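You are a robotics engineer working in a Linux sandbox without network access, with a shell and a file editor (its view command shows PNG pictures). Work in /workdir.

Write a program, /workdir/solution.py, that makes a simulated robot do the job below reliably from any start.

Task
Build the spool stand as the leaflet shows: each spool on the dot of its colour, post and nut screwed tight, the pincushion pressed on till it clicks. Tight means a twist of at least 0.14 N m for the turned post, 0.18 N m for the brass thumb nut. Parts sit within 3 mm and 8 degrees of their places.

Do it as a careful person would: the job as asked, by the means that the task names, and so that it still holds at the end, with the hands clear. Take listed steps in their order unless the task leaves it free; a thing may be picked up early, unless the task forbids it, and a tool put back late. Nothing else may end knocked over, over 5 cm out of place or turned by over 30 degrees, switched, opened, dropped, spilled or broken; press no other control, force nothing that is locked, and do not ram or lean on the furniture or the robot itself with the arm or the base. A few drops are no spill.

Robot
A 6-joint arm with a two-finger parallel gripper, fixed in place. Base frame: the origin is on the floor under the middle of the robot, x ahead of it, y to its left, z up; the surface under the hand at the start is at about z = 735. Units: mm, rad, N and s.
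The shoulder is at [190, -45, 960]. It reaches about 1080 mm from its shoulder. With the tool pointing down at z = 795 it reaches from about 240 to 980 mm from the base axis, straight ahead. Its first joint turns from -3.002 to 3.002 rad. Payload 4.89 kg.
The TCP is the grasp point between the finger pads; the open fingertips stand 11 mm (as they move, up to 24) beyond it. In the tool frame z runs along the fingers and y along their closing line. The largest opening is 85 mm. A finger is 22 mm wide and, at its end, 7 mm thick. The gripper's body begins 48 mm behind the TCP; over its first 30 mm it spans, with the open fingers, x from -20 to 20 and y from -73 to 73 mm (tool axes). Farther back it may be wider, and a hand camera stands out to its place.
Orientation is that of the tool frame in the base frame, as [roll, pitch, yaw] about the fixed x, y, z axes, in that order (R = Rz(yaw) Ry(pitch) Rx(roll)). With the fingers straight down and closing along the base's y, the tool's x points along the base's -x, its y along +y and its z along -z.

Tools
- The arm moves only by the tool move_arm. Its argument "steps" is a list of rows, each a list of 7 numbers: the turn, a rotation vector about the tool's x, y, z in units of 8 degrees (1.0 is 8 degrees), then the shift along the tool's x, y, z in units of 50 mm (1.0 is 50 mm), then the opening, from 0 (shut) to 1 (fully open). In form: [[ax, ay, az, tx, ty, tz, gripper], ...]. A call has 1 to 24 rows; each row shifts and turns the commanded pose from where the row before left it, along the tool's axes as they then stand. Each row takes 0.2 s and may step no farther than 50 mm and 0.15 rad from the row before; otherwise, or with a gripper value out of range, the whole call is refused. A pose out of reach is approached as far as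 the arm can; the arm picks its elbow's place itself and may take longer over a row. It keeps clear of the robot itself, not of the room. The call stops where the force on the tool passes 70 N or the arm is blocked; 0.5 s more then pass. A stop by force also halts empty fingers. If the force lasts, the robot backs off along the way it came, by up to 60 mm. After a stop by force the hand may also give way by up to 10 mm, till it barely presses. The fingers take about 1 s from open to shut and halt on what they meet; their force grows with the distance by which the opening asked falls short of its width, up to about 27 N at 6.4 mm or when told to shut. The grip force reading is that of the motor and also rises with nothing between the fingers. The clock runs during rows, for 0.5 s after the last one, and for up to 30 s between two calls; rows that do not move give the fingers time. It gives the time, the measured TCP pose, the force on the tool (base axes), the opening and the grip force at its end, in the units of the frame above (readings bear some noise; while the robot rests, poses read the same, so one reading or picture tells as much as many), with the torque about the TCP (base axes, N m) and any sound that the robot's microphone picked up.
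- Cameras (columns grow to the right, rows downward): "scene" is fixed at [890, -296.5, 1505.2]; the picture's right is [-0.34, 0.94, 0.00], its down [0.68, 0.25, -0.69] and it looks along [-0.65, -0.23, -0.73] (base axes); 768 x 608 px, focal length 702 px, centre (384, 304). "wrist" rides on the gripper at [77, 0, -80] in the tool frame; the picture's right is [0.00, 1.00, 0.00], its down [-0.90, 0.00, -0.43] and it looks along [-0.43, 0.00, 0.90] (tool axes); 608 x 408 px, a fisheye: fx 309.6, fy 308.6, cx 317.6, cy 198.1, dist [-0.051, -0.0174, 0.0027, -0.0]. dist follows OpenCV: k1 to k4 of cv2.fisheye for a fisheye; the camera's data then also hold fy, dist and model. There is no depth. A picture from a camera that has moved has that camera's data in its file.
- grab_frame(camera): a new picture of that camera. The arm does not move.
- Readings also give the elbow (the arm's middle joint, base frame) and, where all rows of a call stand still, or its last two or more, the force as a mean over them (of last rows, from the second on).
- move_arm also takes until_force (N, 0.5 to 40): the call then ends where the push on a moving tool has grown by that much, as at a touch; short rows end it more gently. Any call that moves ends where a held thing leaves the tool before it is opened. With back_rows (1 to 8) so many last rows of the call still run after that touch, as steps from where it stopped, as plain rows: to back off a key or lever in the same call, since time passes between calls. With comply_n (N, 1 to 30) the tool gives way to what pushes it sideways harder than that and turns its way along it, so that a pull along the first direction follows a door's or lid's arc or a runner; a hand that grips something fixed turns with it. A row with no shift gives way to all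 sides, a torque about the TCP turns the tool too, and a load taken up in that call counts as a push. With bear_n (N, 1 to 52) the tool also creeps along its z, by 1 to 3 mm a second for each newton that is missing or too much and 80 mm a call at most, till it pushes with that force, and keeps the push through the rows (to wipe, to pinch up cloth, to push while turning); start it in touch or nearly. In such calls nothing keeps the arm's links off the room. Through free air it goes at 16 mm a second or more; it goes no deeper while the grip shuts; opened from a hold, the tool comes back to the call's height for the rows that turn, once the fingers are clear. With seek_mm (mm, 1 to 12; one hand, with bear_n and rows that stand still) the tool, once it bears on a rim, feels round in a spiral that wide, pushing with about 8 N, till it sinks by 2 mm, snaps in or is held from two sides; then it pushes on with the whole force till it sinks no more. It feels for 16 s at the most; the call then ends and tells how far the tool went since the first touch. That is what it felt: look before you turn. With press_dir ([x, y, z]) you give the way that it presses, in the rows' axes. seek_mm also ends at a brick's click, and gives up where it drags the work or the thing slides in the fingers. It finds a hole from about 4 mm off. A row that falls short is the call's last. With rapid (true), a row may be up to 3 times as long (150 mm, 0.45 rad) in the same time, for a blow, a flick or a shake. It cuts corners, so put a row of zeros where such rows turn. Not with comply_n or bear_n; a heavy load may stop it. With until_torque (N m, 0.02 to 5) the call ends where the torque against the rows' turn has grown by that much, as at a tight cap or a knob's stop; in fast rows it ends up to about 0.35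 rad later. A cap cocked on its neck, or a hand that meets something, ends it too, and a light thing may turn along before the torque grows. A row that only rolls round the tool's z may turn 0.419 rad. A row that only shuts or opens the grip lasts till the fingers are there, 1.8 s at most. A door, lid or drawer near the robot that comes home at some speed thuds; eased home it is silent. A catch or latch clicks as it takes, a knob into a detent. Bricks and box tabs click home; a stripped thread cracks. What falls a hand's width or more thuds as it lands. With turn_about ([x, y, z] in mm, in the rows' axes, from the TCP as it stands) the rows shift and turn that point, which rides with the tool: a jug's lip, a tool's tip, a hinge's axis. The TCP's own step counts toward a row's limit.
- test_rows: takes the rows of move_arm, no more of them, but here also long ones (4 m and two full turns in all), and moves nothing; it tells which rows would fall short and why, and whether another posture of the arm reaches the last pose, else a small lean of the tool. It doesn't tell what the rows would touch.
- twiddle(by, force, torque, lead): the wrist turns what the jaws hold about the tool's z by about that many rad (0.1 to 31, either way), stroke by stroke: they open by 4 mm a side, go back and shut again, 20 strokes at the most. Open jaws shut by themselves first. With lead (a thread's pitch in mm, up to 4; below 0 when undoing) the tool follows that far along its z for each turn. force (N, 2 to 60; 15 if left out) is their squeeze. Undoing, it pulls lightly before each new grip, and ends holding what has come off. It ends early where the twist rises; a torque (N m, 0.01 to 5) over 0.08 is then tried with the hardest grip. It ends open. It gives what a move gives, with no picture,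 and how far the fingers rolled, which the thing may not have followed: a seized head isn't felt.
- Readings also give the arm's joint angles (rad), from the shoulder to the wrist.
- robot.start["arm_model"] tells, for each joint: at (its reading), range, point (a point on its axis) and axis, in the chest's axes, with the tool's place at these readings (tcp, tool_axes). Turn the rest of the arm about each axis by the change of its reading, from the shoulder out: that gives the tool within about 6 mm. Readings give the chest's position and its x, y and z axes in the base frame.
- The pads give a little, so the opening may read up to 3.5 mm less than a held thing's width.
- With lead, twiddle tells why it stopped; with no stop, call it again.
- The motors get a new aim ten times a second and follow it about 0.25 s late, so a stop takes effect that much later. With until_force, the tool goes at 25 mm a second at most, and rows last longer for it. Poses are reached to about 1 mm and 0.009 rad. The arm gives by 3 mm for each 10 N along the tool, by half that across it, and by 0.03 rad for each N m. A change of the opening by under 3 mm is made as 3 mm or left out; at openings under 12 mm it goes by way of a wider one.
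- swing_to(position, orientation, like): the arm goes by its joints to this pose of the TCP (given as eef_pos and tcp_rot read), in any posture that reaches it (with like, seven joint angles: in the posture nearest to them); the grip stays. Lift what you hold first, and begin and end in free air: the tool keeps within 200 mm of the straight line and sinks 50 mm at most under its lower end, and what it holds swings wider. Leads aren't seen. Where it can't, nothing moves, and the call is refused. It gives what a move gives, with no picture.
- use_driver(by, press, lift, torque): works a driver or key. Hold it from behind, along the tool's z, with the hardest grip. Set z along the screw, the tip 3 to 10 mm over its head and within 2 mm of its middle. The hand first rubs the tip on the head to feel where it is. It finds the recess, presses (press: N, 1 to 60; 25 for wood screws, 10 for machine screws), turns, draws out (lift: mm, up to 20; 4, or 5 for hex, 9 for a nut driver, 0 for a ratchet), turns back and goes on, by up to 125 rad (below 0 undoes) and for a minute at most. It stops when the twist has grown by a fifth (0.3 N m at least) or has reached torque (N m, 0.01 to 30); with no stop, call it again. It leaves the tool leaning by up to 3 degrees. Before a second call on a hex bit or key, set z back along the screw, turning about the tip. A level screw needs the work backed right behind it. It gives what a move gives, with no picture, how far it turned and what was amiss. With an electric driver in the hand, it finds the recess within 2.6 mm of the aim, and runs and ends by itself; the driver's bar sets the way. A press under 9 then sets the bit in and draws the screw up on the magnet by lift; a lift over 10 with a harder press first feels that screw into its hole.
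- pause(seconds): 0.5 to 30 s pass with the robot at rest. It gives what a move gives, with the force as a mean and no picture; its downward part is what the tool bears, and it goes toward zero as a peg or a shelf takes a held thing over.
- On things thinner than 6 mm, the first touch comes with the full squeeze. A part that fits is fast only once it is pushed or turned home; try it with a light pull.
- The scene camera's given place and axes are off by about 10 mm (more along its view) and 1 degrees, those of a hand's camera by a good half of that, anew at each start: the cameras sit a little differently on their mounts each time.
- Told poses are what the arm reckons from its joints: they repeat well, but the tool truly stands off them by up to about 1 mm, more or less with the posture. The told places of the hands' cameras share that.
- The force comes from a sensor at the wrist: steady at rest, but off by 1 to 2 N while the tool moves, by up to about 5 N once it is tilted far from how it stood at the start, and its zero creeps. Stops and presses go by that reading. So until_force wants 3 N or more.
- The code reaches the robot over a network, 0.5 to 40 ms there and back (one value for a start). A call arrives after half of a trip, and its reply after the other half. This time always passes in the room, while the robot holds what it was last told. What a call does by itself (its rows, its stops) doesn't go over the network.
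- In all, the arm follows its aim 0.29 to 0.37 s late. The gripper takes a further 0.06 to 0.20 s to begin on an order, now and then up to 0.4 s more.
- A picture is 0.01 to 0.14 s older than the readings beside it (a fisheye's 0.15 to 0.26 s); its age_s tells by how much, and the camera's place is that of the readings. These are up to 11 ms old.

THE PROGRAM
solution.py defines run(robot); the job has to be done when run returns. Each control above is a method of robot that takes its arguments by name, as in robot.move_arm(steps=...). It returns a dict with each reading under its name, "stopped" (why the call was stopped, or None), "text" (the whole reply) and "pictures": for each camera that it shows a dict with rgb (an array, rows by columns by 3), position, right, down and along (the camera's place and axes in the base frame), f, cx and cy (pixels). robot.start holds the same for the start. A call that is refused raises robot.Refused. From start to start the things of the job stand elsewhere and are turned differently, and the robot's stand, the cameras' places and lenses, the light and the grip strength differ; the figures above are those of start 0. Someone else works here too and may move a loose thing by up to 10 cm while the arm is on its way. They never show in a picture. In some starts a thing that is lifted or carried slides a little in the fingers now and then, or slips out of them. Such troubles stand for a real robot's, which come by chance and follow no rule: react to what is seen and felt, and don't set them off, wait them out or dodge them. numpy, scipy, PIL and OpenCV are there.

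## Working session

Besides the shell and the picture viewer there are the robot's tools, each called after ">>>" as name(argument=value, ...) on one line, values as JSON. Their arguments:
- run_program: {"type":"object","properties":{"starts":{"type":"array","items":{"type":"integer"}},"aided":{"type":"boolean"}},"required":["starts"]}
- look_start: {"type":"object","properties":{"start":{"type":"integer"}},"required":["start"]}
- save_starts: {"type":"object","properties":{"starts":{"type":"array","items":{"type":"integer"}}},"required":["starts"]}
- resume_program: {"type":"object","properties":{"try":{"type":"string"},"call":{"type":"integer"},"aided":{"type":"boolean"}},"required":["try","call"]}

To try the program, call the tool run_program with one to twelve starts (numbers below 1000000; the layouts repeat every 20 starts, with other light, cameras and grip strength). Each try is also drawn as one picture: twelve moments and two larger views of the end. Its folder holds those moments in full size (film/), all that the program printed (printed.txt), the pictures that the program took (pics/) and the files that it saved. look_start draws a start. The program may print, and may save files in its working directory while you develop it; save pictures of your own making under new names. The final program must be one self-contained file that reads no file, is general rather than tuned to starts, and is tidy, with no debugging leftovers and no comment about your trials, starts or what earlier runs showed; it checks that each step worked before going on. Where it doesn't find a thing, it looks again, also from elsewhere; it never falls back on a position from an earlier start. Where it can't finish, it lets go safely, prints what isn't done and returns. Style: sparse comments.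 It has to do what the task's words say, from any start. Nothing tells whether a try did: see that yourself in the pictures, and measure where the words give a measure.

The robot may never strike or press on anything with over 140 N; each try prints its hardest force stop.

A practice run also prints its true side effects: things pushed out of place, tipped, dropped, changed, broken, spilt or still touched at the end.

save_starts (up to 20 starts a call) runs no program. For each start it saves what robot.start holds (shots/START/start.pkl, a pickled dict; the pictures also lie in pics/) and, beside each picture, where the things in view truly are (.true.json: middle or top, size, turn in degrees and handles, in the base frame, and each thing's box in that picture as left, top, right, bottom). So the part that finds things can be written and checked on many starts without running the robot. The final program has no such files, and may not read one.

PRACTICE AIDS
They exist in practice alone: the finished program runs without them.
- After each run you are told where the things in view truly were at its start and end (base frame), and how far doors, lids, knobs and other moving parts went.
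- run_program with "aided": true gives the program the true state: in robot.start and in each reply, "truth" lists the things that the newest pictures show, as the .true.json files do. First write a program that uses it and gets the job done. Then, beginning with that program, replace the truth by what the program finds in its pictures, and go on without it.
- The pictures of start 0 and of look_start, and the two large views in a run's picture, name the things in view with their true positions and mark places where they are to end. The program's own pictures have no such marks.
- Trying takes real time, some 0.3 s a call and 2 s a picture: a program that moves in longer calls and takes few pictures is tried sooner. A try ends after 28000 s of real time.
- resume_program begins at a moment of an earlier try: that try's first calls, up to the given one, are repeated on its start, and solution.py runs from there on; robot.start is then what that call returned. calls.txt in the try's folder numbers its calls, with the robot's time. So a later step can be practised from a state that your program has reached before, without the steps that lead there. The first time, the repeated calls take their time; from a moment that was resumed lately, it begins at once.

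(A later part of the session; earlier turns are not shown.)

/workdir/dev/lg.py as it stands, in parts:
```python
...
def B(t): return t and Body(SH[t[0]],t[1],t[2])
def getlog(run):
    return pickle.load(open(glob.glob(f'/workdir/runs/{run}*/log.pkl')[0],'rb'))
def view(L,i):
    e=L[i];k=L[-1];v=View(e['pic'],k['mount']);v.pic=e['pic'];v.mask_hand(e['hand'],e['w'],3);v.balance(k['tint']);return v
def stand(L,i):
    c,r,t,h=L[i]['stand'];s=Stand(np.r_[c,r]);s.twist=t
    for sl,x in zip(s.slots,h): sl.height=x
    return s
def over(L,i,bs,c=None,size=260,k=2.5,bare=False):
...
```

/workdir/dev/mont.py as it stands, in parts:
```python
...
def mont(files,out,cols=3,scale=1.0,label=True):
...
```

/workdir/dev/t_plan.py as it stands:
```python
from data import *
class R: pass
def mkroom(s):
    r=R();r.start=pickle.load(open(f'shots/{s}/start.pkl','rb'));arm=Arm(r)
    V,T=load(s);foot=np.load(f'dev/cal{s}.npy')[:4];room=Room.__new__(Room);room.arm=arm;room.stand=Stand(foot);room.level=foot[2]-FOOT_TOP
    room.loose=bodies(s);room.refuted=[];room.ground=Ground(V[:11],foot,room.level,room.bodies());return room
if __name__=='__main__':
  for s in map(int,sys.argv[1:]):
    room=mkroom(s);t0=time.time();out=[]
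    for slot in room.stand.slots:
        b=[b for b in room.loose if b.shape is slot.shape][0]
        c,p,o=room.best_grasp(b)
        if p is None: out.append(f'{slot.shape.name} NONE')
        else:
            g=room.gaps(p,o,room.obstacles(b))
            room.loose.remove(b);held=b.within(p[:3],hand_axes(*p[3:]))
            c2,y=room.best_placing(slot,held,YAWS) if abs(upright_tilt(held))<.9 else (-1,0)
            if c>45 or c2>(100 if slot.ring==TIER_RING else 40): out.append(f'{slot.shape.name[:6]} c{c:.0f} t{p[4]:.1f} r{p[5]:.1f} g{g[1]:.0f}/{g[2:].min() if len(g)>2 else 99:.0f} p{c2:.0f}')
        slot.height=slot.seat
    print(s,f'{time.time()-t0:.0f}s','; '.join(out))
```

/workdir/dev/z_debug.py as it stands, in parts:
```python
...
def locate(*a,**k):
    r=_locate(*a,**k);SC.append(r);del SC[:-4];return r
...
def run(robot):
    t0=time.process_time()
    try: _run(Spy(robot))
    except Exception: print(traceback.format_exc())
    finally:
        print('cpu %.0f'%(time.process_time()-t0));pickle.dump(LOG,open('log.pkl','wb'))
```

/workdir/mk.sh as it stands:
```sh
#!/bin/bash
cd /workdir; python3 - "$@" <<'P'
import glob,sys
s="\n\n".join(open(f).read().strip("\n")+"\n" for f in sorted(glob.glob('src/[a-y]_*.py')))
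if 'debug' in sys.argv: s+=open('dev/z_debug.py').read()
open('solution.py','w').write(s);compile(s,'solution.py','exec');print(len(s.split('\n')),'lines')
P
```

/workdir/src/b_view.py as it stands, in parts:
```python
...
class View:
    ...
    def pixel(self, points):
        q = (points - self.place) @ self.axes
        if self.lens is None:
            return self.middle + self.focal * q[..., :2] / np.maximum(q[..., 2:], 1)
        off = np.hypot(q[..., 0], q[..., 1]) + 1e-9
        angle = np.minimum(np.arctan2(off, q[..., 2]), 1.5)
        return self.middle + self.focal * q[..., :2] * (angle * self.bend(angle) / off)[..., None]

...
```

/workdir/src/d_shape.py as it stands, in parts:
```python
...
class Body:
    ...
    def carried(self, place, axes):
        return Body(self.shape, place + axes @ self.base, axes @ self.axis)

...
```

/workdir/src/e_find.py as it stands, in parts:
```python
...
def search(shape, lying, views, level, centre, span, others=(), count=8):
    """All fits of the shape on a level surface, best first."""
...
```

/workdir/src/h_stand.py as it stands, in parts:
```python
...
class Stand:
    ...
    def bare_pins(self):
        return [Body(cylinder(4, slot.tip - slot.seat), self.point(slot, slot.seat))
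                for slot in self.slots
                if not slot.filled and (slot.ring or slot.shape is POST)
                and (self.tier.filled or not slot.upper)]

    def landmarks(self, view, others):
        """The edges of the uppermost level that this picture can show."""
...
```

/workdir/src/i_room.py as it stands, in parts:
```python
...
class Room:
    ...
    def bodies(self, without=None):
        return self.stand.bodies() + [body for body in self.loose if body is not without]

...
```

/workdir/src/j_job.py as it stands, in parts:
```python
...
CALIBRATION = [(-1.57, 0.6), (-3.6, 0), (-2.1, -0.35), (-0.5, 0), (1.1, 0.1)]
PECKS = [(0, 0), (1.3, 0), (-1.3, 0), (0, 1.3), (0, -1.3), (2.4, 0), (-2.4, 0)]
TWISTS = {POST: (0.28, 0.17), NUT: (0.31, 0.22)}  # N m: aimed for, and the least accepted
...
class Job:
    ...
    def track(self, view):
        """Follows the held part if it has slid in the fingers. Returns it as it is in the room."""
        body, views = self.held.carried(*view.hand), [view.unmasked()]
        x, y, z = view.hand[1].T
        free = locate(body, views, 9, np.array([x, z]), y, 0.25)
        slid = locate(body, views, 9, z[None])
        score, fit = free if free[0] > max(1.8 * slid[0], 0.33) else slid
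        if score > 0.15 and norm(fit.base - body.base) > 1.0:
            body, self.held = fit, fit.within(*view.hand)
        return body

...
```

View /workdir/dev/a.png

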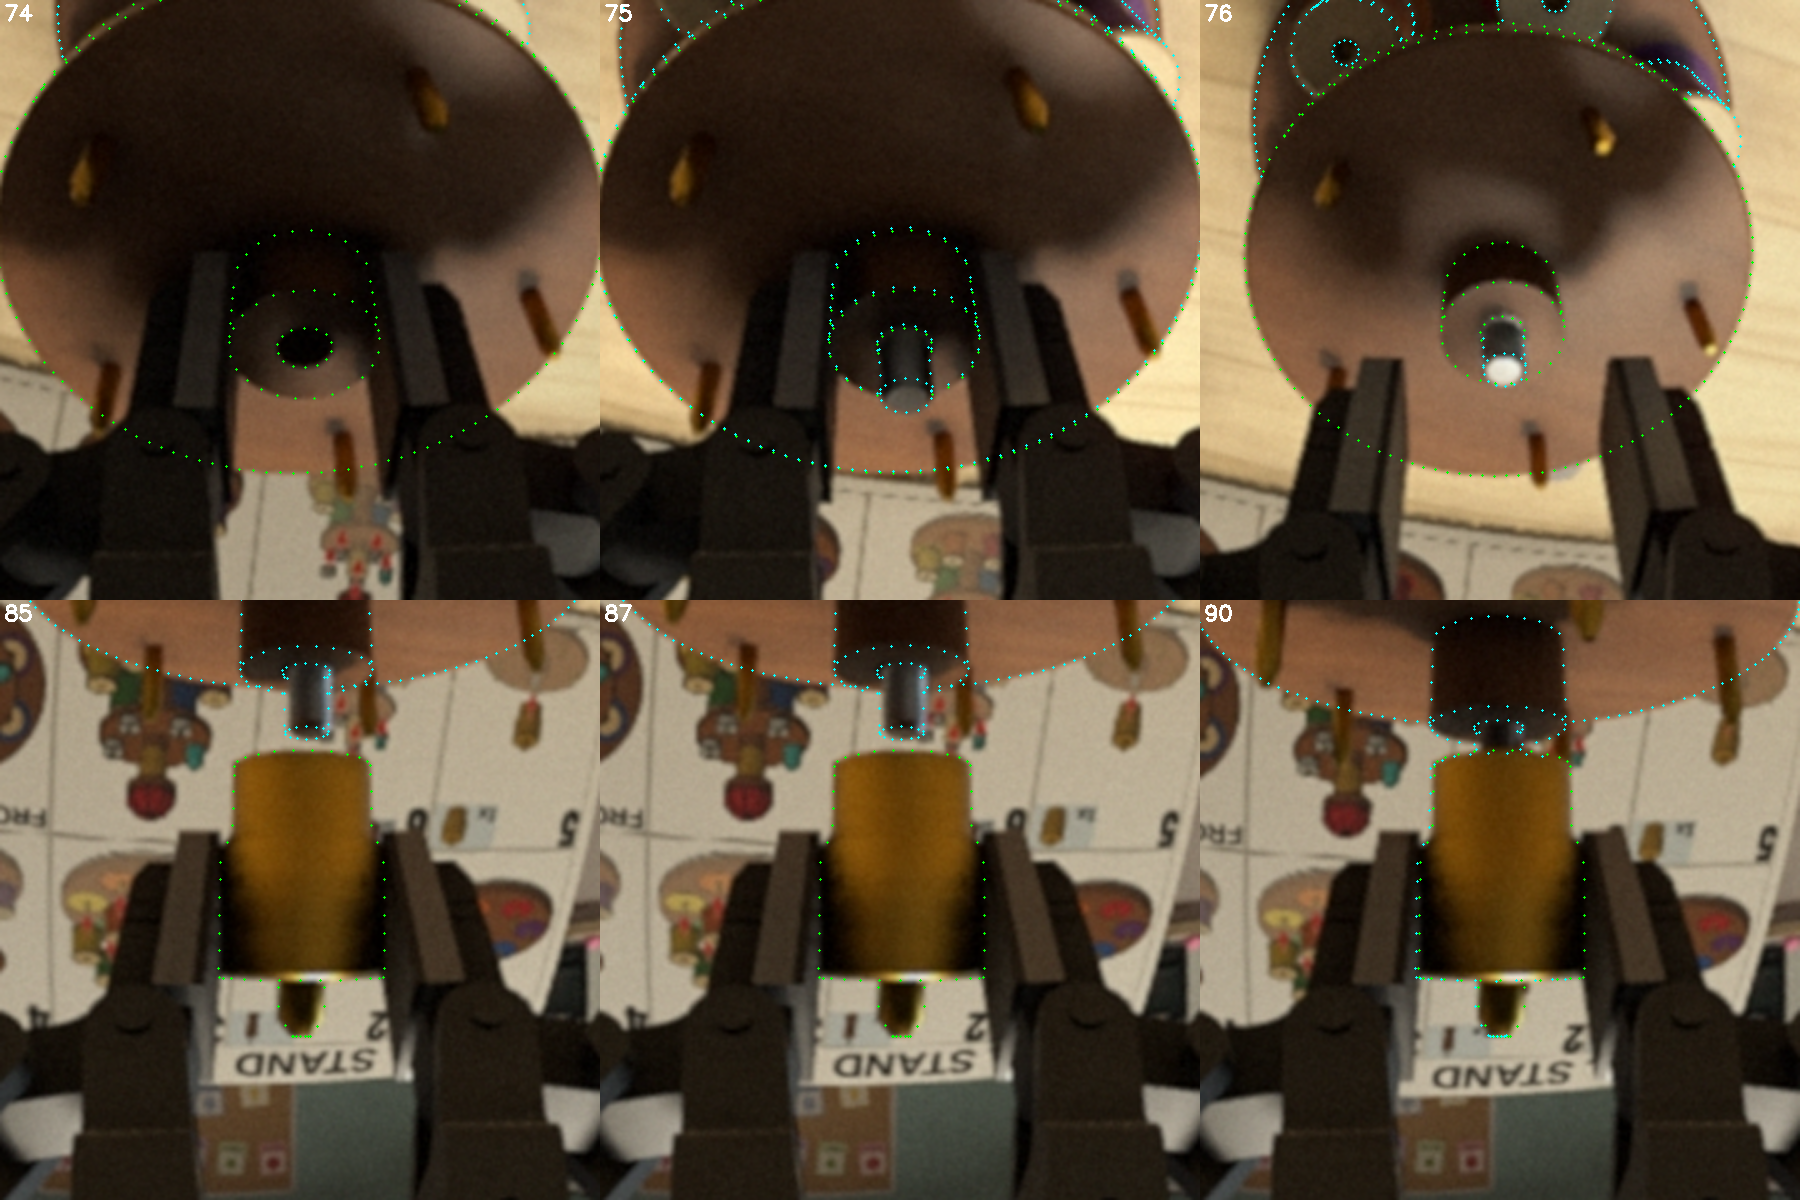

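```bash
cd /workdir && python3 - <<'E'
p='src/j_job.py';s=open(p).read()
s=s.replace('''        x, y, z = view.hand[1].T
        free = locate(body, views, 9, np.array([x, z]), y, 0.25)
        slid = locate(body, views, 9, z[None])
''','''        (x, y, z), others = view.hand[1].T, self.stand.bodies() + self.stand.bare_pins()
        free = locate(body, views, 9, np.array([x, z]), y, 0.25, others)
        slid = locate(body, views, 9, z[None], others=others)
''')
s=s.replace('''PECKS = [(0, 0), (1.3, 0), (-1.3, 0), (0, 1.3), (0, -1.3), (2.4, 0), (-2.4, 0)]''','''PECKS = 1.2 * np.array([(0, 0), (-1, 0), (1, 0), (0, 1), (0, -1), (-2, 0), (2, 0),
                        (-1, 1), (1, 1), (-1, -1), (1, -1)])''')
open(p,'w').write(s)
p='dev/z_debug.py';s=open(p).read()
s=s.replace("        print('cpu %.0f'%(time.process_time()-t0));","        print('cpu %.0f'%(time.process_time()-t0));print(' '*1500);")
open(p,'w').write(s)
E
cat > dev/sum.sh <<'E'
#!/bin/bash
# short summary of a debug run
for d in "$@"; do for f in /workdir/runs/$d*/printed.txt; do echo "== $f"
grep -v -E "track|stand True" $f | python3 -c "
import sys,re
for l in sys.stdin:
    l=l.rstrip()
    if not l.strip(): continue
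    m=re.search(r'depth (-?[\d.]+) of ([\d.]+)',l)
    if m and float(m[1])>.8*float(m[2]) and float(m[1])<float(m[2])+2 and float(m[2])>4: continue
    if 'seen True' in l and float(l.split('seen True')[1].split()[0])>.25: continue
    if ' confirm ' in l:
        sc=float(re.search(r' (\d\.\d\d) \[',l)[1]);d=[abs(float(x)) for x in re.search(r' d \[(.*?)\]',l)[1].split()]
        if sc>.35 and max(d)<4: continue
    if 'TAKE' in l and re.search(r'tilt -?0.0\d',l) and float(re.search(r' (\d\.\d\d) held',l)[1])>.3: continue
    if 'twiddle' in l and 'None' in l: continue
    print(l[:270 if 'STOCK' in l else 170])
"; grep CHANGED $f | cut -c1-150; done; done
E
chmod +x dev/sum.sh; ./mk.sh debug && python3 dev/t_plan.py 0 9 13 19 3 5
```

```text
1691 lines
0 4s post c262 t0.8 r0.0 g12/9 p-1
9 6s post c1362 t0.0 r0.3 g-6/99 p-1; nut c150 t0.0 r0.0 g69/22 p-1
13 4s post c151 t0.0 r0.0 g29/99 p-1; nut c1980 t0.0 r-0.3 g-10/99 p-1
19 4s nut c206 t0.8 r0.0 g6/99 p-1
3 5s post c288 t0.0 r-0.3 g6/69 p-1; nut c214 t0.4 r0.0 g61/14 p-1
5 5s post c218 t-0.4 r0.0 g14/21 p-1; nut c153 t0.0 r0.0 g17/99 p-1
```

>>> run_program(starts=[0,9,13], aided=true)

```text
start 0: the program ran to its end; ended at 1131 s after 697 calls; force stops 0; side effects: none; picture: runs/026_start0/film.png
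truly, at the start (base frame, mm): red wooden spool middle [479.0, -517.0, 755.0], turned 24.0 degrees; orange wooden spool middle [318.0, -690.0, 755.0], turned 39.0 degrees; yellow wooden spool middle [494.0, -411.0, 755.0], turned 90.0 degrees; green wooden spool middle [466.0, -464.0, 755.0], turned 6.0 degrees; blue wooden spool middle [566.0, -421.0, 755.0], turned 162.0 degrees; purple wooden spool middle [497.0, -671.0, 755.0], turned 86.0 degrees; upper tier middle [159.0, -562.0, 747.0], turned -177.0 degrees; wound steel bobbin middle [613.0, -647.0, 741.0], turned 156.0 degrees; wound steel bobbin middle [412.0, -356.0, 741.0], turned -22.0 degrees; wound steel bobbin middle [240.0, -439.0, 741.0], turned -104.0 degrees; wound steel bobbin middle [537.0, -493.0, 741.0], turned 101.0 degrees; china thimble middle [187.0, -644.0, 747.0], turned 92.0 degrees; turned post middle [41.0, -641.0, 750.0], turned -29.0 degrees; brass thumb nut middle [304.0, -366.0, 749.0], turned 32.0 degrees; pincushion top middle [153.0, -380.0, 754.0], turned -91.0 degrees; grooved post middle [-15.0, -520.0, 806.0], turned 180.0 degrees
truly, at the end (base frame, mm): red wooden spool middle [350.0, -481.0, 779.0], turned -84.0 degrees; orange wooden spool middle [302.0, -508.0, 779.0], turned 115.0 degrees; green wooden spool middle [348.0, -590.0, 779.0], turned 83.0 degrees; blue wooden spool middle [396.0, -565.0, 779.0], turned 176.0 degrees; purple wooden spool middle [398.0, -509.0, 779.0], turned 162.0 degrees; upper tier middle [349.0, -536.0, 857.0], turned -107.0 degrees; wound steel bobbin middle [374.0, -569.0, 858.0], turned -129.0 degrees; wound steel bobbin middle [325.0, -570.0, 858.0], turned 55.0 degrees; wound steel bobbin middle [349.0, -494.0, 858.0],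 turned -90.0 degrees; wound steel bobbin middle [309.0, -523.0, 858.0], turned 175.0 degrees; china thimble middle [387.0, -523.0, 864.0], turned 152.0 degrees; turned post middle [349.0, -536.0, 820.0], turned 17.0 degrees; brass thumb nut middle [349.0, -536.0, 891.0], turned 100.0 degrees; pincushion top middle [349.0, -536.0, 924.0], turned -1.0 degrees; stand foot middle [349.0, -536.0, 763.0], turned 179.0 degrees; spool stand leaflet middle [317.0, -862.0, 868.0], turned 171.0 degrees
 757.9] d [-0.5 -0.4  0.1] red 89.7 tw 2.3
[1111s p129]   track free 0.62 [ 0.2 -0.  -1.3] 5deg slid 0.60 -0.3   err[ 0.1 -3.1 -1. ] tilt1
[1111s p129]   stand True 0.69 [ 348.4 -537.   757.8] d [ 0.3 -0.2 -0.1] red 89.7 tw 2.3
[1116s p130]   track free 0.61 [ 0.1  0.  -1.2] 5deg slid 0.59 -0.3   err[ 0.8 -2.9 -0.4] tilt1
[1116s p130]  depth 2.4 of 9.0 F [0.7, -1.9, 0.4] off [0.  0.4 6.6]
[1116s p130]    stop: stopped in row 2: it sank and bears again, or is held from two sides; the commanded pose is now the measured one [349.8, -538.2, 928.6]
[1120s p131]   track free 0.61 [ 0.9  0.  -1.3] 1deg slid 0.60 -0.3   err[ 0.7 -3.  -1.1] tilt0
[1120s p131]  depth 9.0 of 9.0 F [0.0, 0.6, 0.4] off [ 1.2  0.9 -0. ]
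[1124s p131]     ['heard: snap'] [0.0, 2.3, 18.0]
[1126s p131] PRESS True [0.0, 2.3, 18.0]
[1129s p132]   stand True 0.68 [ 348.4 -537.   757.9] d [0.  0.  0.1] red 89.7 tw 2.3
[1129s p132]  seen True 0.70 [ 1.  -0.5  0. ]  err[-0.6 -1.  -1. ] tilt0
The spool stand is built.
cpu 89

start 9: the program ran to its end; ended at 818 s after 552 calls; force stops 0; side effects: none; picture: runs/026_start9/film.png
truly, at the start (base frame, mm): red wooden spool middle [565.0, -468.0, 755.0], turned 30.0 degrees; orange wooden spool middle [429.0, -472.0, 755.0], turned -91.0 degrees; yellow wooden spool middle [503.0, -746.0, 755.0], turned -27.0 degrees; green wooden spool middle [706.0, -566.0, 755.0], turned -79.0 degrees; blue wooden spool middle [689.0, -507.0, 755.0], turned -132.0 degrees; purple wooden spool middle [745.0, -668.0, 755.0], turned 164.0 degrees; upper tier middle [315.0, -590.0, 747.0], turned -180.0 degrees; wound steel bobbin middle [358.0, -427.0, 741.0], turned -34.0 degrees; wound steel bobbin middle [617.0, -678.0, 741.0], turned -76.0 degrees; wound steel bobbin middle [609.0, -401.0, 741.0], turned -122.0 degrees; wound steel bobbin middle [684.0, -723.0, 741.0], turned -104.0 degrees; china thimble middle [481.0, -472.0, 747.0], turned -176.0 degrees; turned post middle [195.0, -727.0, 750.0], turned 161.0 degrees; brass thumb nut middle [351.0, -495.0, 749.0], turned -174.0 degrees; pincushion top middle [173.0, -445.0, 754.0], turned 55.0 degrees; grooved post middle [135.0, -570.0, 806.0], turned 180.0 degrees
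truly, at the end (base frame, mm): red wooden spool middle [500.0, -530.0, 779.0], turned 16.0 degrees; orange wooden spool middle [452.0, -557.0, 779.0], turned -15.0 degrees; yellow wooden spool middle [453.0, -612.0, 779.0], turned 33.0 degrees; green wooden spool middle [500.0, -640.0, 779.0], turned -19.0 degrees; blue wooden spool middle [547.0, -612.0, 779.0], turned -72.0 degrees; purple wooden spool middle [548.0, -558.0, 779.0], turned -15.0 degrees; upper tier middle [345.0, -688.0, 747.0], turned 157.0 degrees; wound steel bobbin middle [358.0, -427.0, 741.0], turned -34.0 degrees; wound steel bobbin middle [617.0, -678.0, 741.0], turned -76.0 degrees; wound steel bobbin middle [609.0, -401.0, 741.0], turned -122.0 degrees; wound steel bobbin middle [684.0, -723.0, 741.0], turned -104.0 degrees; china thimble middle [481.0, -472.0, 747.0], turned -176.0 degrees; turned post middle [500.0, -585.0, 820.0], turned 19.0 degrees; brass thumb nut middle [351.0, -495.0, 749.0], turned -174.0 degrees; pincushion top middle [173.0, -445.0, 754.0], turned 55.0 degrees; grooved post middle [135.0, -670.0, 806.0], turned 180.0 degrees
8 [ 506.  -587.6  757.5] d [0. 0. 0.] red 90.5 tw 0.0
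[792s p115]   stand True 0.38 [ 506.  -587.6  757.5] d [0. 0. 0.] red 90.5 tw 0.0
[792s p115]   stand True 0.38 [ 506.  -587.6  757.5] d [0. 0. 0.] red 90.5 tw 0.0
upper tier: the stand is not where it was
[796s p116]   track free 0.46 [-0.5  0.   0.5] 0deg slid 0.45 0.1   err[ 0.1 -0.  -1.1] tilt0
[796s p116]   stand False 0.45 [ 506.  -587.6  757.5] d [0. 0. 0.] red 90.5 tw 0.0
[807s p118]   stand True 0.45 [ 506.  -587.6  757.5] d [0. 0. 0.] red 90.5 tw 0.0
[807s p118]   stand True 0.45 [ 506.  -587.6  757.5] d [0. 0. 0.] red 90.5 tw 0.0
[807s p118]   stand True 0.45 [ 506.  -587.6  757.5] d [0. 0. 0.] red 90.5 tw 0.0
[807s p118]   stand True 0.45 [ 506.  -587.6  757.5] d [0. 0. 0.] red 90.5 tw 0.0
upper tier: the stand is not where it was
Stopping: the upper tier could not be put in place
[815s p118] SET DOWN [ 346.  -687.6  746.6] [0. 0. 1.]
Not done: upper tier, nut, bobbin, bobbin, bobbin, bobbin, thimble, pincushion
cpu 75

start 13: the program ran to its end; ended at 768 s after 509 calls; force stops 0; side effects: none; picture: runs/026_start13/film.png
truly, at the start (base frame, mm): red wooden spool middle [594.0, -543.0, 755.0], turned 70.0 degrees; orange wooden spool middle [418.0, -693.0, 755.0], turned 47.0 degrees; yellow wooden spool middle [442.0, -426.0, 755.0], turned 10.0 degrees; green wooden spool middle [540.0, -484.0, 755.0], turned -39.0 degrees; blue wooden spool middle [651.0, -540.0, 755.0], turned 12.0 degrees; purple wooden spool middle [644.0, -684.0, 755.0], turned -147.0 degrees; upper tier middle [182.0, -559.0, 747.0], turned -81.0 degrees; wound steel bobbin middle [666.0, -459.0, 741.0], turned -150.0 degrees; wound steel bobbin middle [521.0, -713.0, 741.0], turned -176.0 degrees; wound steel bobbin middle [618.0, -610.0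, 741.0], turned 138.0 degrees; wound steel bobbin middle [523.0, -619.0, 741.0], turned -125.0 degrees; china thimble middle [296.0, -655.0, 747.0], turned 134.0 degrees; turned post middle [147.0, -706.0, 750.0], turned -47.0 degrees; brass thumb nut middle [30.0, -460.0, 749.0], turned 163.0 degrees; pincushion top middle [217.0, -417.0, 754.0], turned 107.0 degrees; stand foot middle [400.0, -535.0, 763.0], turned 180.0 degrees
truly, at the end (base frame, mm): red wooden spool middle [400.0, -480.0, 779.0], turned 23.0 degrees; orange wooden spool middle [352.0, -508.0, 779.0], turned 123.0 degrees; yellow wooden spool middle [353.0, -563.0, 779.0], turned 24.0 degrees; green wooden spool middle [401.0, -590.0, 779.0], turned 36.0 degrees; blue wooden spool middle [449.0, -562.0, 779.0], turned 20.0 degrees; purple wooden spool middle [448.0, -507.0, 779.0], turned -72.0 degrees; upper tier middle [227.0, -559.0, 747.0], turned -7.0 degrees; wound steel bobbin middle [666.0, -459.0, 741.0], turned -150.0 degrees; wound steel bobbin middle [521.0, -713.0, 741.0], turned -176.0 degrees; wound steel bobbin middle [618.0, -610.0, 741.0], turned 138.0 degrees; wound steel bobbin middle [523.0, -619.0, 741.0], turned -125.0 degrees; china thimble middle [296.0, -655.0, 747.0], turned 134.0 degrees; turned post middle [400.0, -535.0, 820.0], turned 18.0 degrees; brass thumb nut middle [30.0, -460.0, 749.0], turned 163.0 degrees; pincushion top middle [217.0, -417.0, 754.0], turned 107.0 degrees; grooved post middle [35.0, -570.0, 806.0], turned 0.0 degrees
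40 [ 407.3 -539.6  760.9] d [0. 0. 0.] red 91.8 tw 0.0
[742s p99]   stand True 0.40 [ 407.3 -539.6  760.9] d [0. 0. 0.] red 91.8 tw 0.0
[742s p99]   stand True 0.40 [ 407.3 -539.6  760.9] d [0. 0. 0.] red 91.8 tw 0.0
upper tier: the stand is not where it was
[746s p100]   track free 0.46 [-0.1 -0.   0. ] 0deg slid 0.46 -0.1   err[ 0.8 -1.  -1.8] tilt0
[746s p100]   stand False 0.40 [ 407.3 -539.6  760.9] d [0. 0. 0.] red 91.8 tw 0.0
[756s p102]   stand True 0.40 [ 407.3 -539.6  760.9] d [0. 0. 0.] red 91.8 tw 0.0
[756s p102]   stand True 0.40 [ 407.3 -539.6  760.9] d [0. 0. 0.] red 91.8 tw 0.0
[756s p102]   stand True 0.40 [ 407.3 -539.6  760.9] d [0. 0. 0.] red 91.8 tw 0.0
[756s p102]   stand True 0.40 [ 407.3 -539.6  760.9] d [0. 0. 0.] red 91.8 tw 0.0
upper tier: the stand is not where it was
Stopping: the upper tier could not be put in place
[765s p102] SET DOWN [ 227.3 -559.6  746.2] [0. 0. 1.]
Not done: upper tier, nut, bobbin, bobbin, bobbin, bobbin, thimble, pincushion
cpu 67
```

```bash
cd /workdir && dev/sum.sh 026_start0 | cut -c1-200; for s in 9 13; do dev/sum.sh 026_start$s | head -32; grep -n -E "stand" runs/026_start$s/printed.txt | awk 'NR<60' | grep -B14 -A6 -m1 "stand False"; done
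```

```text
== /workdir/runs/026_start0/printed.txt
[43s p11] STOCK pos_(41,-641) upp(158,-563) pin(152,-379) nut_(304,-367) red(479,-518) ora(316,-692) yel(493,-412) gre(465,-465) blu(565,-423) pur(497,-672) thi(186,-645) bob(240,-440) bob(536,-495) b
[85s p13] TAKE post w 30.0 0.52 held [-24.2  -1.8  -9.5] tilt 2.37 pose [ 1.   0.8 -0. ]
[98s p13] SET DOWN [ 529.6 -595.9  749.6] [-0.7 -0.7 -0. ]
[108s p14]  confirm post 0.47 [ 524.9 -595.2  749.6] d [-4.7  0.7  0. ]  err[-1.1  0.8 -0.4] tilt90
[114s p15] TAKE post w 30.0 0.37 held [38.  -1.2 56.3] tilt -0.79 pose [-2.4  0.8  0. ]
[209s p20] twiddle 6.318 the twist at the wrist rose to the torque asked for [349.5, -535.6, 847.7]
0.01 0.16 0.18 0.20 0.22 0.22 0.20 0.22 0.19 0.42 [302s p21] TIGHT 0.40
red spool: the red spool is not where it was
[326s p26] STOCK upp(158,-563) pin(152,-379) nut_(304,-367) ora(316,-692) yel(493,-412) gre(465,-465) blu(565,-423) pur(497,-672) thi(186,-645) bob(240,-440) bob(536,-495) bob(412,-357) bob?(612,-648)
[623s p75] TAKE nut w 27.7 0.52 held [15.7 -1.5 34.7] tilt -0.79 pose [-2.6  0.8  0. ]
[639s p78]  depth -0.4 of 3.8 F [0.1, -0.4, 0.6] off [-0.1 -1.2  4.2]
[645s p80]  depth 0.1 of 3.8 F [0.4, -0.3, -0.9] off [-1.   0.3  3.7]
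[652s p82]  depth -0.3 of 3.8 F [0.0, -0.6, 0.7] off [1.  0.1 4.1]
[658s p84]  depth -0.6 of 3.8 F [0.1, -0.2, 0.8] off [-0.3  1.   4.4]
[665s p86]  depth -0.3 of 3.8 F [0.0, 0.0, 0.6] off [ 0.4 -1.3  4.1]
[672s p88]  depth 5.5 of 3.8 F [0.1, 0.0, 0.4] off [-0.6  0.  -1.7]
[820s p90] twiddle 3.56 the twist at the wrist rose to the torque asked for [349.3, -535.9, 906.1]
0.02 0.12 0.15 0.18 0.18 0.17 0.20 0.17 0.19 0.20 0.20 0.24 0.34 [913s p91] TIGHT 0.32
[1045s p116]  depth 4.2 of 17.2 F [2.3, 1.1, -0.8] off [-0.6 -0.2 13. ]
[1116s p130]  depth 2.4 of 9.0 F [0.7, -1.9, 0.4] off [0.  0.4 6.6]
[1116s p130]    stop: stopped in row 2: it sank and bears again, or is held from two sides; the commanded pose is now the measured one [349.8, -538.2, 928.6]
[1124s p131]     ['heard: snap'] [0.0, 2.3, 18.0]
[1126s p131] PRESS True [0.0, 2.3, 18.0]
The spool stand is built.
cpu 89
[121s p16]   track free 0.36 [-2.3  0.   4.6] 3deg slid 0.36 2.7 CHANGED  err[-0.6  1.1 -1.2] tilt0
[672s p88]   track free 0.46 [-0.6 -0.   1.5] 3deg slid 0.45 1.5 CHANGED  err[-0.1 -0.2 -2.4] tilt0
== /workdir/runs/026_start9/printed.txt
[42s p11] STOCK pos_(195,-727) upp(314,-590) pin(173,-445) nut_(350,-495) red(564,-468) ora(429,-472) yel(503,-746) gre(706,-566) blu(688,-507) pur(744,-668) thi(481,-472) bob(358,-428) bob(608,-401) bob(617,-677) bob(684,-722)
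[85s p13] TAKE post w 32.0 0.55 held [18.7 -1.1  7.4] tilt -1.97 pose [ 1.2 -0.4 -0. ]
[96s p13] SET DOWN [ 399.7 -705.2  749.9] [0.7 0.7 0. ]
[107s p15] TAKE post w 29.9 0.45 held [38.  -0.9 56.8] tilt -0.78 pose [ 0.8  0.8 -0. ]
[128s p19]  seen False 0.47 [-0.7  2.4  0. ]  err[-0.2 -0.2 -1.5] tilt0
[134s p21]  seen True 0.24 [ 0.5 -0.4  0. ]  err[-0.3 -0.5 -1. ] tilt0
[207s p22] twiddle 6.318 the twist at the wrist rose to the torque asked for [500.3, -584.2, 847.6]
0.01 0.21 0.22 0.24 0.24 0.24 0.31 [288s p23] TIGHT 0.30
[488s p56] TAKE purple spool w 28.6 0.51 held [-8.2 -1.  38.7] tilt 0.30 pose [-3.4  0.3  0. ]
[521s p61]  confirm upper tier 0.22 [ 314.8 -590.6  746.6] d [ 0.4 -0.2  0. ]  err[-0.2 -0.6 -0.4] tilt0
[542s p65]  depth 10.5 of 35.3 F [0.5, 0.5, 0.1] off [-0.4  0.9 24.8]
[551s p67]  depth 11.1 of 35.3 F [0.3, 0.6, 0.4] off [-0.9 -0.5 24.2]
[554s p68]   stand False 0.38 [ 499.8 -585.2  758.3] d [0. 0. 0.] red 90.1 tw 0.0
upper tier: the stand is not where it was
[572s p72]   stand False 0.37 [ 499.4 -585.2  757.9] d [0. 0. 0.] red 90.1 tw 0.0
upper tier: the stand is not where it was
[591s p74] SET DOWN [ 339.4 -685.2  746.6] [0. 0. 1.]
[594s p75]  confirm upper tier 0.22 [ 339.6 -685.8  746.6] d [ 0.2 -0.5  0. ]  err[-0.4  0.2 -0.4] tilt0
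[608s p78]   stand False 0.32 [ 499.6 -585.3  758. ] d [0. 0. 0.] red 90.1 tw 0.0
upper tier: the stand is not where it was
[626s p82]   stand False 0.44 [ 499.4 -585.5  757.9] d [0. 0. 0.] red 90.1 tw 0.0
upper tier: the stand is not where it was
[651s p87]  depth 11.2 of 35.3 F [0.2, 0.3, 0.2] off [-0.1 -0.3 24.1]
[658s p89]  depth -1.9 of 35.3 F [0.2, 0.3, 0.5] off [-1.   0.4 37.2]
[660s p90]   stand False 0.39 [ 502.4 -587.4  757.3] d [0. 0. 0.] red 93.1 tw 0.0
upper tier: the stand is not where it was
[679s p92] SET DOWN [ 342.4 -687.4  746.6] [0. 0. 1.]
[682s p93]  confirm upper tier 0.22 [ 343.  -687.9  746.6] d [ 0.6 -0.5  0. ]  err[-0.   0.1 -0.4] tilt0
[697s p96]   stand False 0.45 [ 499.6 -585.4  758.3] d [0. 0. 0.] red 90.1 tw 0.0
upper tier: the stand is not where it was
[722s p101]  depth 11.3 of 35.3 F [0.0, 0.4, 0.7] off [ 1.1 -0.  24. ]
49:[380s p40]   stand True 0.80 [ 499.7 -585.5  757.8] d [-0.1 -0.3  0. ] red 90.1 tw 0.0
52:[395s p42]   stand True 0.83 [ 499.8 -585.4  757.7] d [ 0.1  0.1 -0.1] red 90.1 tw 0.0
57:[414s p45]   stand True 0.85 [ 499.8 -585.4  757.8] d [-0.   0.   0.1] red 90.0 tw 0.0
59:[417s p46]   stand True 0.85 [ 499.7 -585.5  758. ] d [-0.1 -0.2  0.2] red 90.0 tw 0.0
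62:[432s p48]   stand True 0.80 [ 499.8 -585.2  757.8] d [ 0.1  0.3 -0.2] red 90.0 tw 0.0
67:[457s p51]   stand True 0.84 [ 499.6 -584.9  758.1] d [-0.2  0.4  0.3] red 90.0 tw 0.0
69:[460s p52]   stand True 0.80 [ 499.8 -585.2  758.4] d [ 0.2 -0.3  0.3] red 90.0 tw 0.0
72:[475s p54]   stand True 0.84 [ 499.7 -585.2  758.3] d [-0.1 -0.1 -0.1] red 90.0 tw 0.0
77:[497s p57]   stand True 0.73 [ 499.8 -585.6  758.1] d [ 0.2 -0.3 -0.1] red 90.1 tw 0.0
79:[501s p58]   stand True 0.71 [ 499.6 -585.6  758.1] d [-0.2 -0.  -0.1] red 90.1 tw 0.0
82:[515s p60]   stand True 0.71 [ 499.8 -585.5  758.1] d [0.2 0.1 0. ] red 90.1 tw 0.0
87:[532s p63]   stand True 0.73 [ 499.6 -585.4  757.6] d [-0.2  0.1 -0.5] red 90.1 tw 0.0
89:[536s p64]   stand True 0.60 [ 499.5 -585.5  757.6] d [-0.1 -0.1 -0. ] red 90.2 tw 0.0
93:[545s p66]   stand True 0.64 [ 499.8 -585.2  758.3] d [0.3 0.3 0.7] red 90.1 tw 0.0
97:[554s p68]   stand False 0.38 [ 499.8 -585.2  758.3] d [0. 0. 0.] red 90.1 tw 0.0
98:[564s p70]   stand True 0.38 [ 499.8 -585.2  758.3] d [0. 0. 0.] red 90.1 tw 0.0
99:[564s p70]   stand True 0.38 [ 499.8 -585.2  758.3] d [0. 0. 0.] red 90.1 tw 0.0
100:[564s p70]   stand True 0.38 [ 499.8 -585.2  758.3] d [0. 0. 0.] red 90.1 tw 0.0
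101:[564s p70]   stand True 0.38 [ 499.8 -585.2  758.3] d [0. 0. 0.] red 90.1 tw 0.0
102:upper tier: the stand is not where it was
104:[568s p71]   stand True 0.75 [ 499.4 -585.2  757.9] d [-0.4 -0.  -0.4] red 90.1 tw 0.0
== /workdir/runs/026_start13/printed.txt
[41s p11] STOCK pos_(147,-707) upp(182,-560) pin(217,-418) nut?_(31,-462) red(595,-544) ora(419,-695) yel(443,-427) gre(541,-485) blu(651,-541) pur(645,-685) thi(297,-656) bob(523,-620) bob(521,-714) bob(619,-611) bob(666,-460)
[82s p13] TAKE post w 29.6 0.39 held [-55.7  -0.4  15.8] tilt 1.57 pose [ 0.7 -0.   0. ]
[92s p13] SET DOWN [ 160.5 -676.3  749.5] [-0.3 -1.  -0. ]
[107s p15] TAKE post w 30.0 0.42 held [38.4 -0.8 56.2] tilt -0.78 pose [-1.8  0.8  0. ]
[126s p19]  seen False 0.43 [-0.5  2.7  0. ]  err[ 0.8 -1.5 -1.3] tilt0
[132s p21]  seen True 0.23 [ 0.6 -0.1  0. ]  err[ 0.8 -1.2 -1.4] tilt0
[206s p22] twiddle 6.318 the twist at the wrist rose to the torque asked for [400.6, -535.5, 847.7]
0.01 0.20 0.20 0.21 0.21 0.23 0.18 0.10 0.18 0.26 0.47 [304s p23] TIGHT 0.46
[548s p64]   stand False 0.36 [ 400.8 -536.1  757.6] d [0. 0. 0.] red 89.9 tw 0.0
upper tier: the stand is not where it was
[572s p69]  depth 2.2 of 35.3 F [0.3, 0.2, 0.4] off [-0.3  0.2 33.1]
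[574s p70]   stand False 0.43 [ 407.3 -539.6  760.9] d [0. 0. 0.] red 91.8 tw 0.0
upper tier: the stand is not where it was
[593s p72] SET DOWN [ 227.3 -559.6  746.2] [0. 0. 1.]
[596s p73]  confirm upper tier 0.19 [ 227.7 -559.6  746.2] d [ 0.4 -0.1  0. ]  err[ 0.7 -1.6 -0.8] tilt0
[608s p75]   stand False 0.40 [ 407.3 -539.6  760.9] d [0. 0. 0.] red 91.8 tw 0.0
upper tier: the stand is not where it was
[622s p78]   stand False 0.35 [ 407.3 -539.6  760.9] d [0. 0. 0.] red 91.8 tw 0.0
upper tier: the stand is not where it was
[636s p81]   stand False 0.41 [ 407.3 -539.6  760.9] d [0. 0. 0.] red 91.8 tw 0.0
upper tier: the stand is not where it was
[655s p83] SET DOWN [ 227.3 -559.6  746.2] [0. 0. 1.]
[659s p84]  confirm upper tier 0.17 [ 227.  -560.   746.2] d [-0.2 -0.5  0. ]  err[ 1.  -1.  -0.8] tilt0
[669s p86]   stand False 0.35 [ 407.3 -539.6  760.9] d [0. 0. 0.] red 91.8 tw 0.0
upper tier: the stand is not where it was
[684s p89]   stand False 0.39 [ 407.3 -539.6  760.9] d [0. 0. 0.] red 91.8 tw 0.0
upper tier: the stand is not where it was
[698s p92]   stand False 0.39 [ 407.3 -539.6  760.9] d [0. 0. 0.] red 91.8 tw 0.0
upper tier: the stand is not where it was
[717s p94] SET DOWN [ 227.3 -559.6  746.2] [0. 0. 1.]
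[721s p95]  confirm upper tier 0.19 [ 227.2 -559.2  746.2] d [-0.1  0.4  0. ]  err[ 0.2 -1.2 -0.8] tilt0
42:[378s p36]   stand True 0.78 [ 400.8 -536.4  758.3] d [ 0.1 -0.3 -0.2] red 89.8 tw 0.0
47:[396s p39]   stand True 0.82 [ 400.5 -536.2  758.2] d [-0.2  0.2 -0.1] red 89.9 tw 0.0
49:[399s p40]   stand True 0.79 [ 400.5 -536.3  758.2] d [-0.1 -0.1 -0. ] red 89.9 tw 0.0
52:[414s p42]   stand True 0.81 [ 400.4 -536.2  758.1] d [-0.   0.1 -0.1] red 89.9 tw 0.0
57:[438s p45]   stand True 0.81 [ 400.6 -536.4  758.2] d [ 0.1 -0.2  0.2] red 89.8 tw 0.0
59:[442s p46]   stand True 0.82 [ 400.5 -536.5  758.4] d [-0.  -0.1  0.2] red 89.8 tw 0.0
62:[457s p48]   stand True 0.78 [ 400.5 -536.5  758.1] d [-0.  -0.  -0.3] red 89.9 tw 0.0
67:[473s p51]   stand True 0.82 [ 400.5 -536.6  758.1] d [-0.1 -0.1 -0. ] red 89.9 tw 0.0
69:[477s p52]   stand True 0.80 [ 400.6 -536.6  758.3] d [0.2 0.  0.2] red 89.9 tw 0.0
72:[491s p54]   stand True 0.86 [ 400.7 -536.6  758. ] d [ 0.  -0.  -0.3] red 89.8 tw 0.0
77:[509s p57]   stand True 0.68 [ 400.7 -536.5  757.9] d [ 0.1  0.1 -0.1] red 89.9 tw 0.0
79:[513s p58]   stand True 0.66 [ 400.8 -536.5  757.9] d [ 0. -0. -0.] red 89.9 tw 0.0
82:[527s p60]   stand True 0.69 [ 400.7 -536.4  757.9] d [-0.1  0.1  0. ] red 89.8 tw 0.0
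87:[544s p63]   stand True 0.72 [ 400.8 -536.1  757.6] d [ 0.2  0.3 -0.3] red 89.9 tw 0.0
89:[548s p64]   stand False 0.36 [ 400.8 -536.1  757.6] d [0. 0. 0.] red 89.9 tw 0.0
90:[558s p66]   stand True 0.36 [ 400.8 -536.1  757.6] d [0. 0. 0.] red 89.9 tw 0.0
91:[558s p66]   stand True 0.36 [ 400.8 -536.1  757.6] d [0. 0. 0.] red 89.9 tw 0.0
92:[558s p66]   stand True 0.36 [ 400.8 -536.1  757.6] d [0. 0. 0.] red 89.9 tw 0.0
93:[558s p66]   stand True 0.36 [ 400.8 -536.1  757.6] d [0. 0. 0.] red 89.9 tw 0.0
94:upper tier: the stand is not where it was
96:[563s p67]   stand True 0.74 [ 400.6 -536.5  757.8] d [-0.2 -0.4  0.2] red 89.9 tw 0.0
```

```bash
cd /workdir/dev && python3 -c "
from lg import *
ims=[]
for r,ps in (('026_start9',(61,64,65)),('026_start13',(61,63,64))):
  L=getlog(r)
  for p in ps:
    i=p-1;h=B(L[i]['held']);v=view(L,i)
    bs=[h.carried(*L[i]['hand'])] if h else [B(b) for b in L[i+1]['loose'] if b[0]=='upper tier'] or [B(b) for b in L[i]['loose'] if b[0]=='upper tier']
    im=over(L,i,bs,size=400,k=1.5,c=v.place+v.axes[:,2]*100)
    if h:
        P,T=stand(L,i).landmarks(v,bs);o=v.pixel(v.place+v.axes[:,2]*100).astype(int)-200
        for q in (v.pixel(P)-o+.5)*1.5-.5: cv2.circle(im,(int(q[0]),int(q[1])),1,(255,255,0),-1)
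    ims.append(im)
mont(ims,'a.png',3)
"; grep -E "p6[1-7]\]" ../runs/026_start9/printed.txt | cut -c1-150
```

```text
[521s p61]  confirm upper tier 0.22 [ 314.8 -590.6  746.6] d [ 0.4 -0.2  0. ]  err[-0.2 -0.6 -0.4] tilt0
[527s p62] TAKE upper tier w 23.1 0.35 held [ 0.2 -0.9 33.7] tilt 0.00 pose [-0.3  0.  -0. ]
[532s p63]   track free 0.50 [-0.4 -0.   0.4] 0deg slid 0.47 0.1   err[ 0.   0.2 -1.3] tilt0
[532s p63]   stand True 0.73 [ 499.6 -585.4  757.6] d [-0.2  0.1 -0.5] red 90.1 tw 0.0
[536s p64]   track free 0.42 [-0.4  0.   0.4] 0deg slid 0.39 0.2   err[-0.7 -0.  -1.1] tilt0
[536s p64]   stand True 0.60 [ 499.5 -585.5  757.6] d [-0.1 -0.1 -0. ] red 90.2 tw 0.0
[542s p65]   track free 0.46 [-0.4 -0.   0.4] 0deg slid 0.44 0.1   err[ 0.2  0.2 -1.2] tilt0
[542s p65]  depth 10.5 of 35.3 F [0.5, 0.5, 0.1] off [-0.4  0.9 24.8]
[545s p66]   track free 0.41 [-0.9  0.   0.5] 0deg slid 0.33 -0.2   err[ 0.2  0.6 -1.3] tilt0
[545s p66]   stand True 0.64 [ 499.8 -585.2  758.3] d [0.3 0.3 0.7] red 90.1 tw 0.0
[551s p67]   track free 0.44 [-0.9  0.   0.5] 0deg slid 0.37 -0.2   err[ 0.   0.5 -1. ] tilt0
[551s p67]  depth 11.1 of 35.3 F [0.3, 0.6, 0.4] off [-0.9 -0.5 24.2]
```

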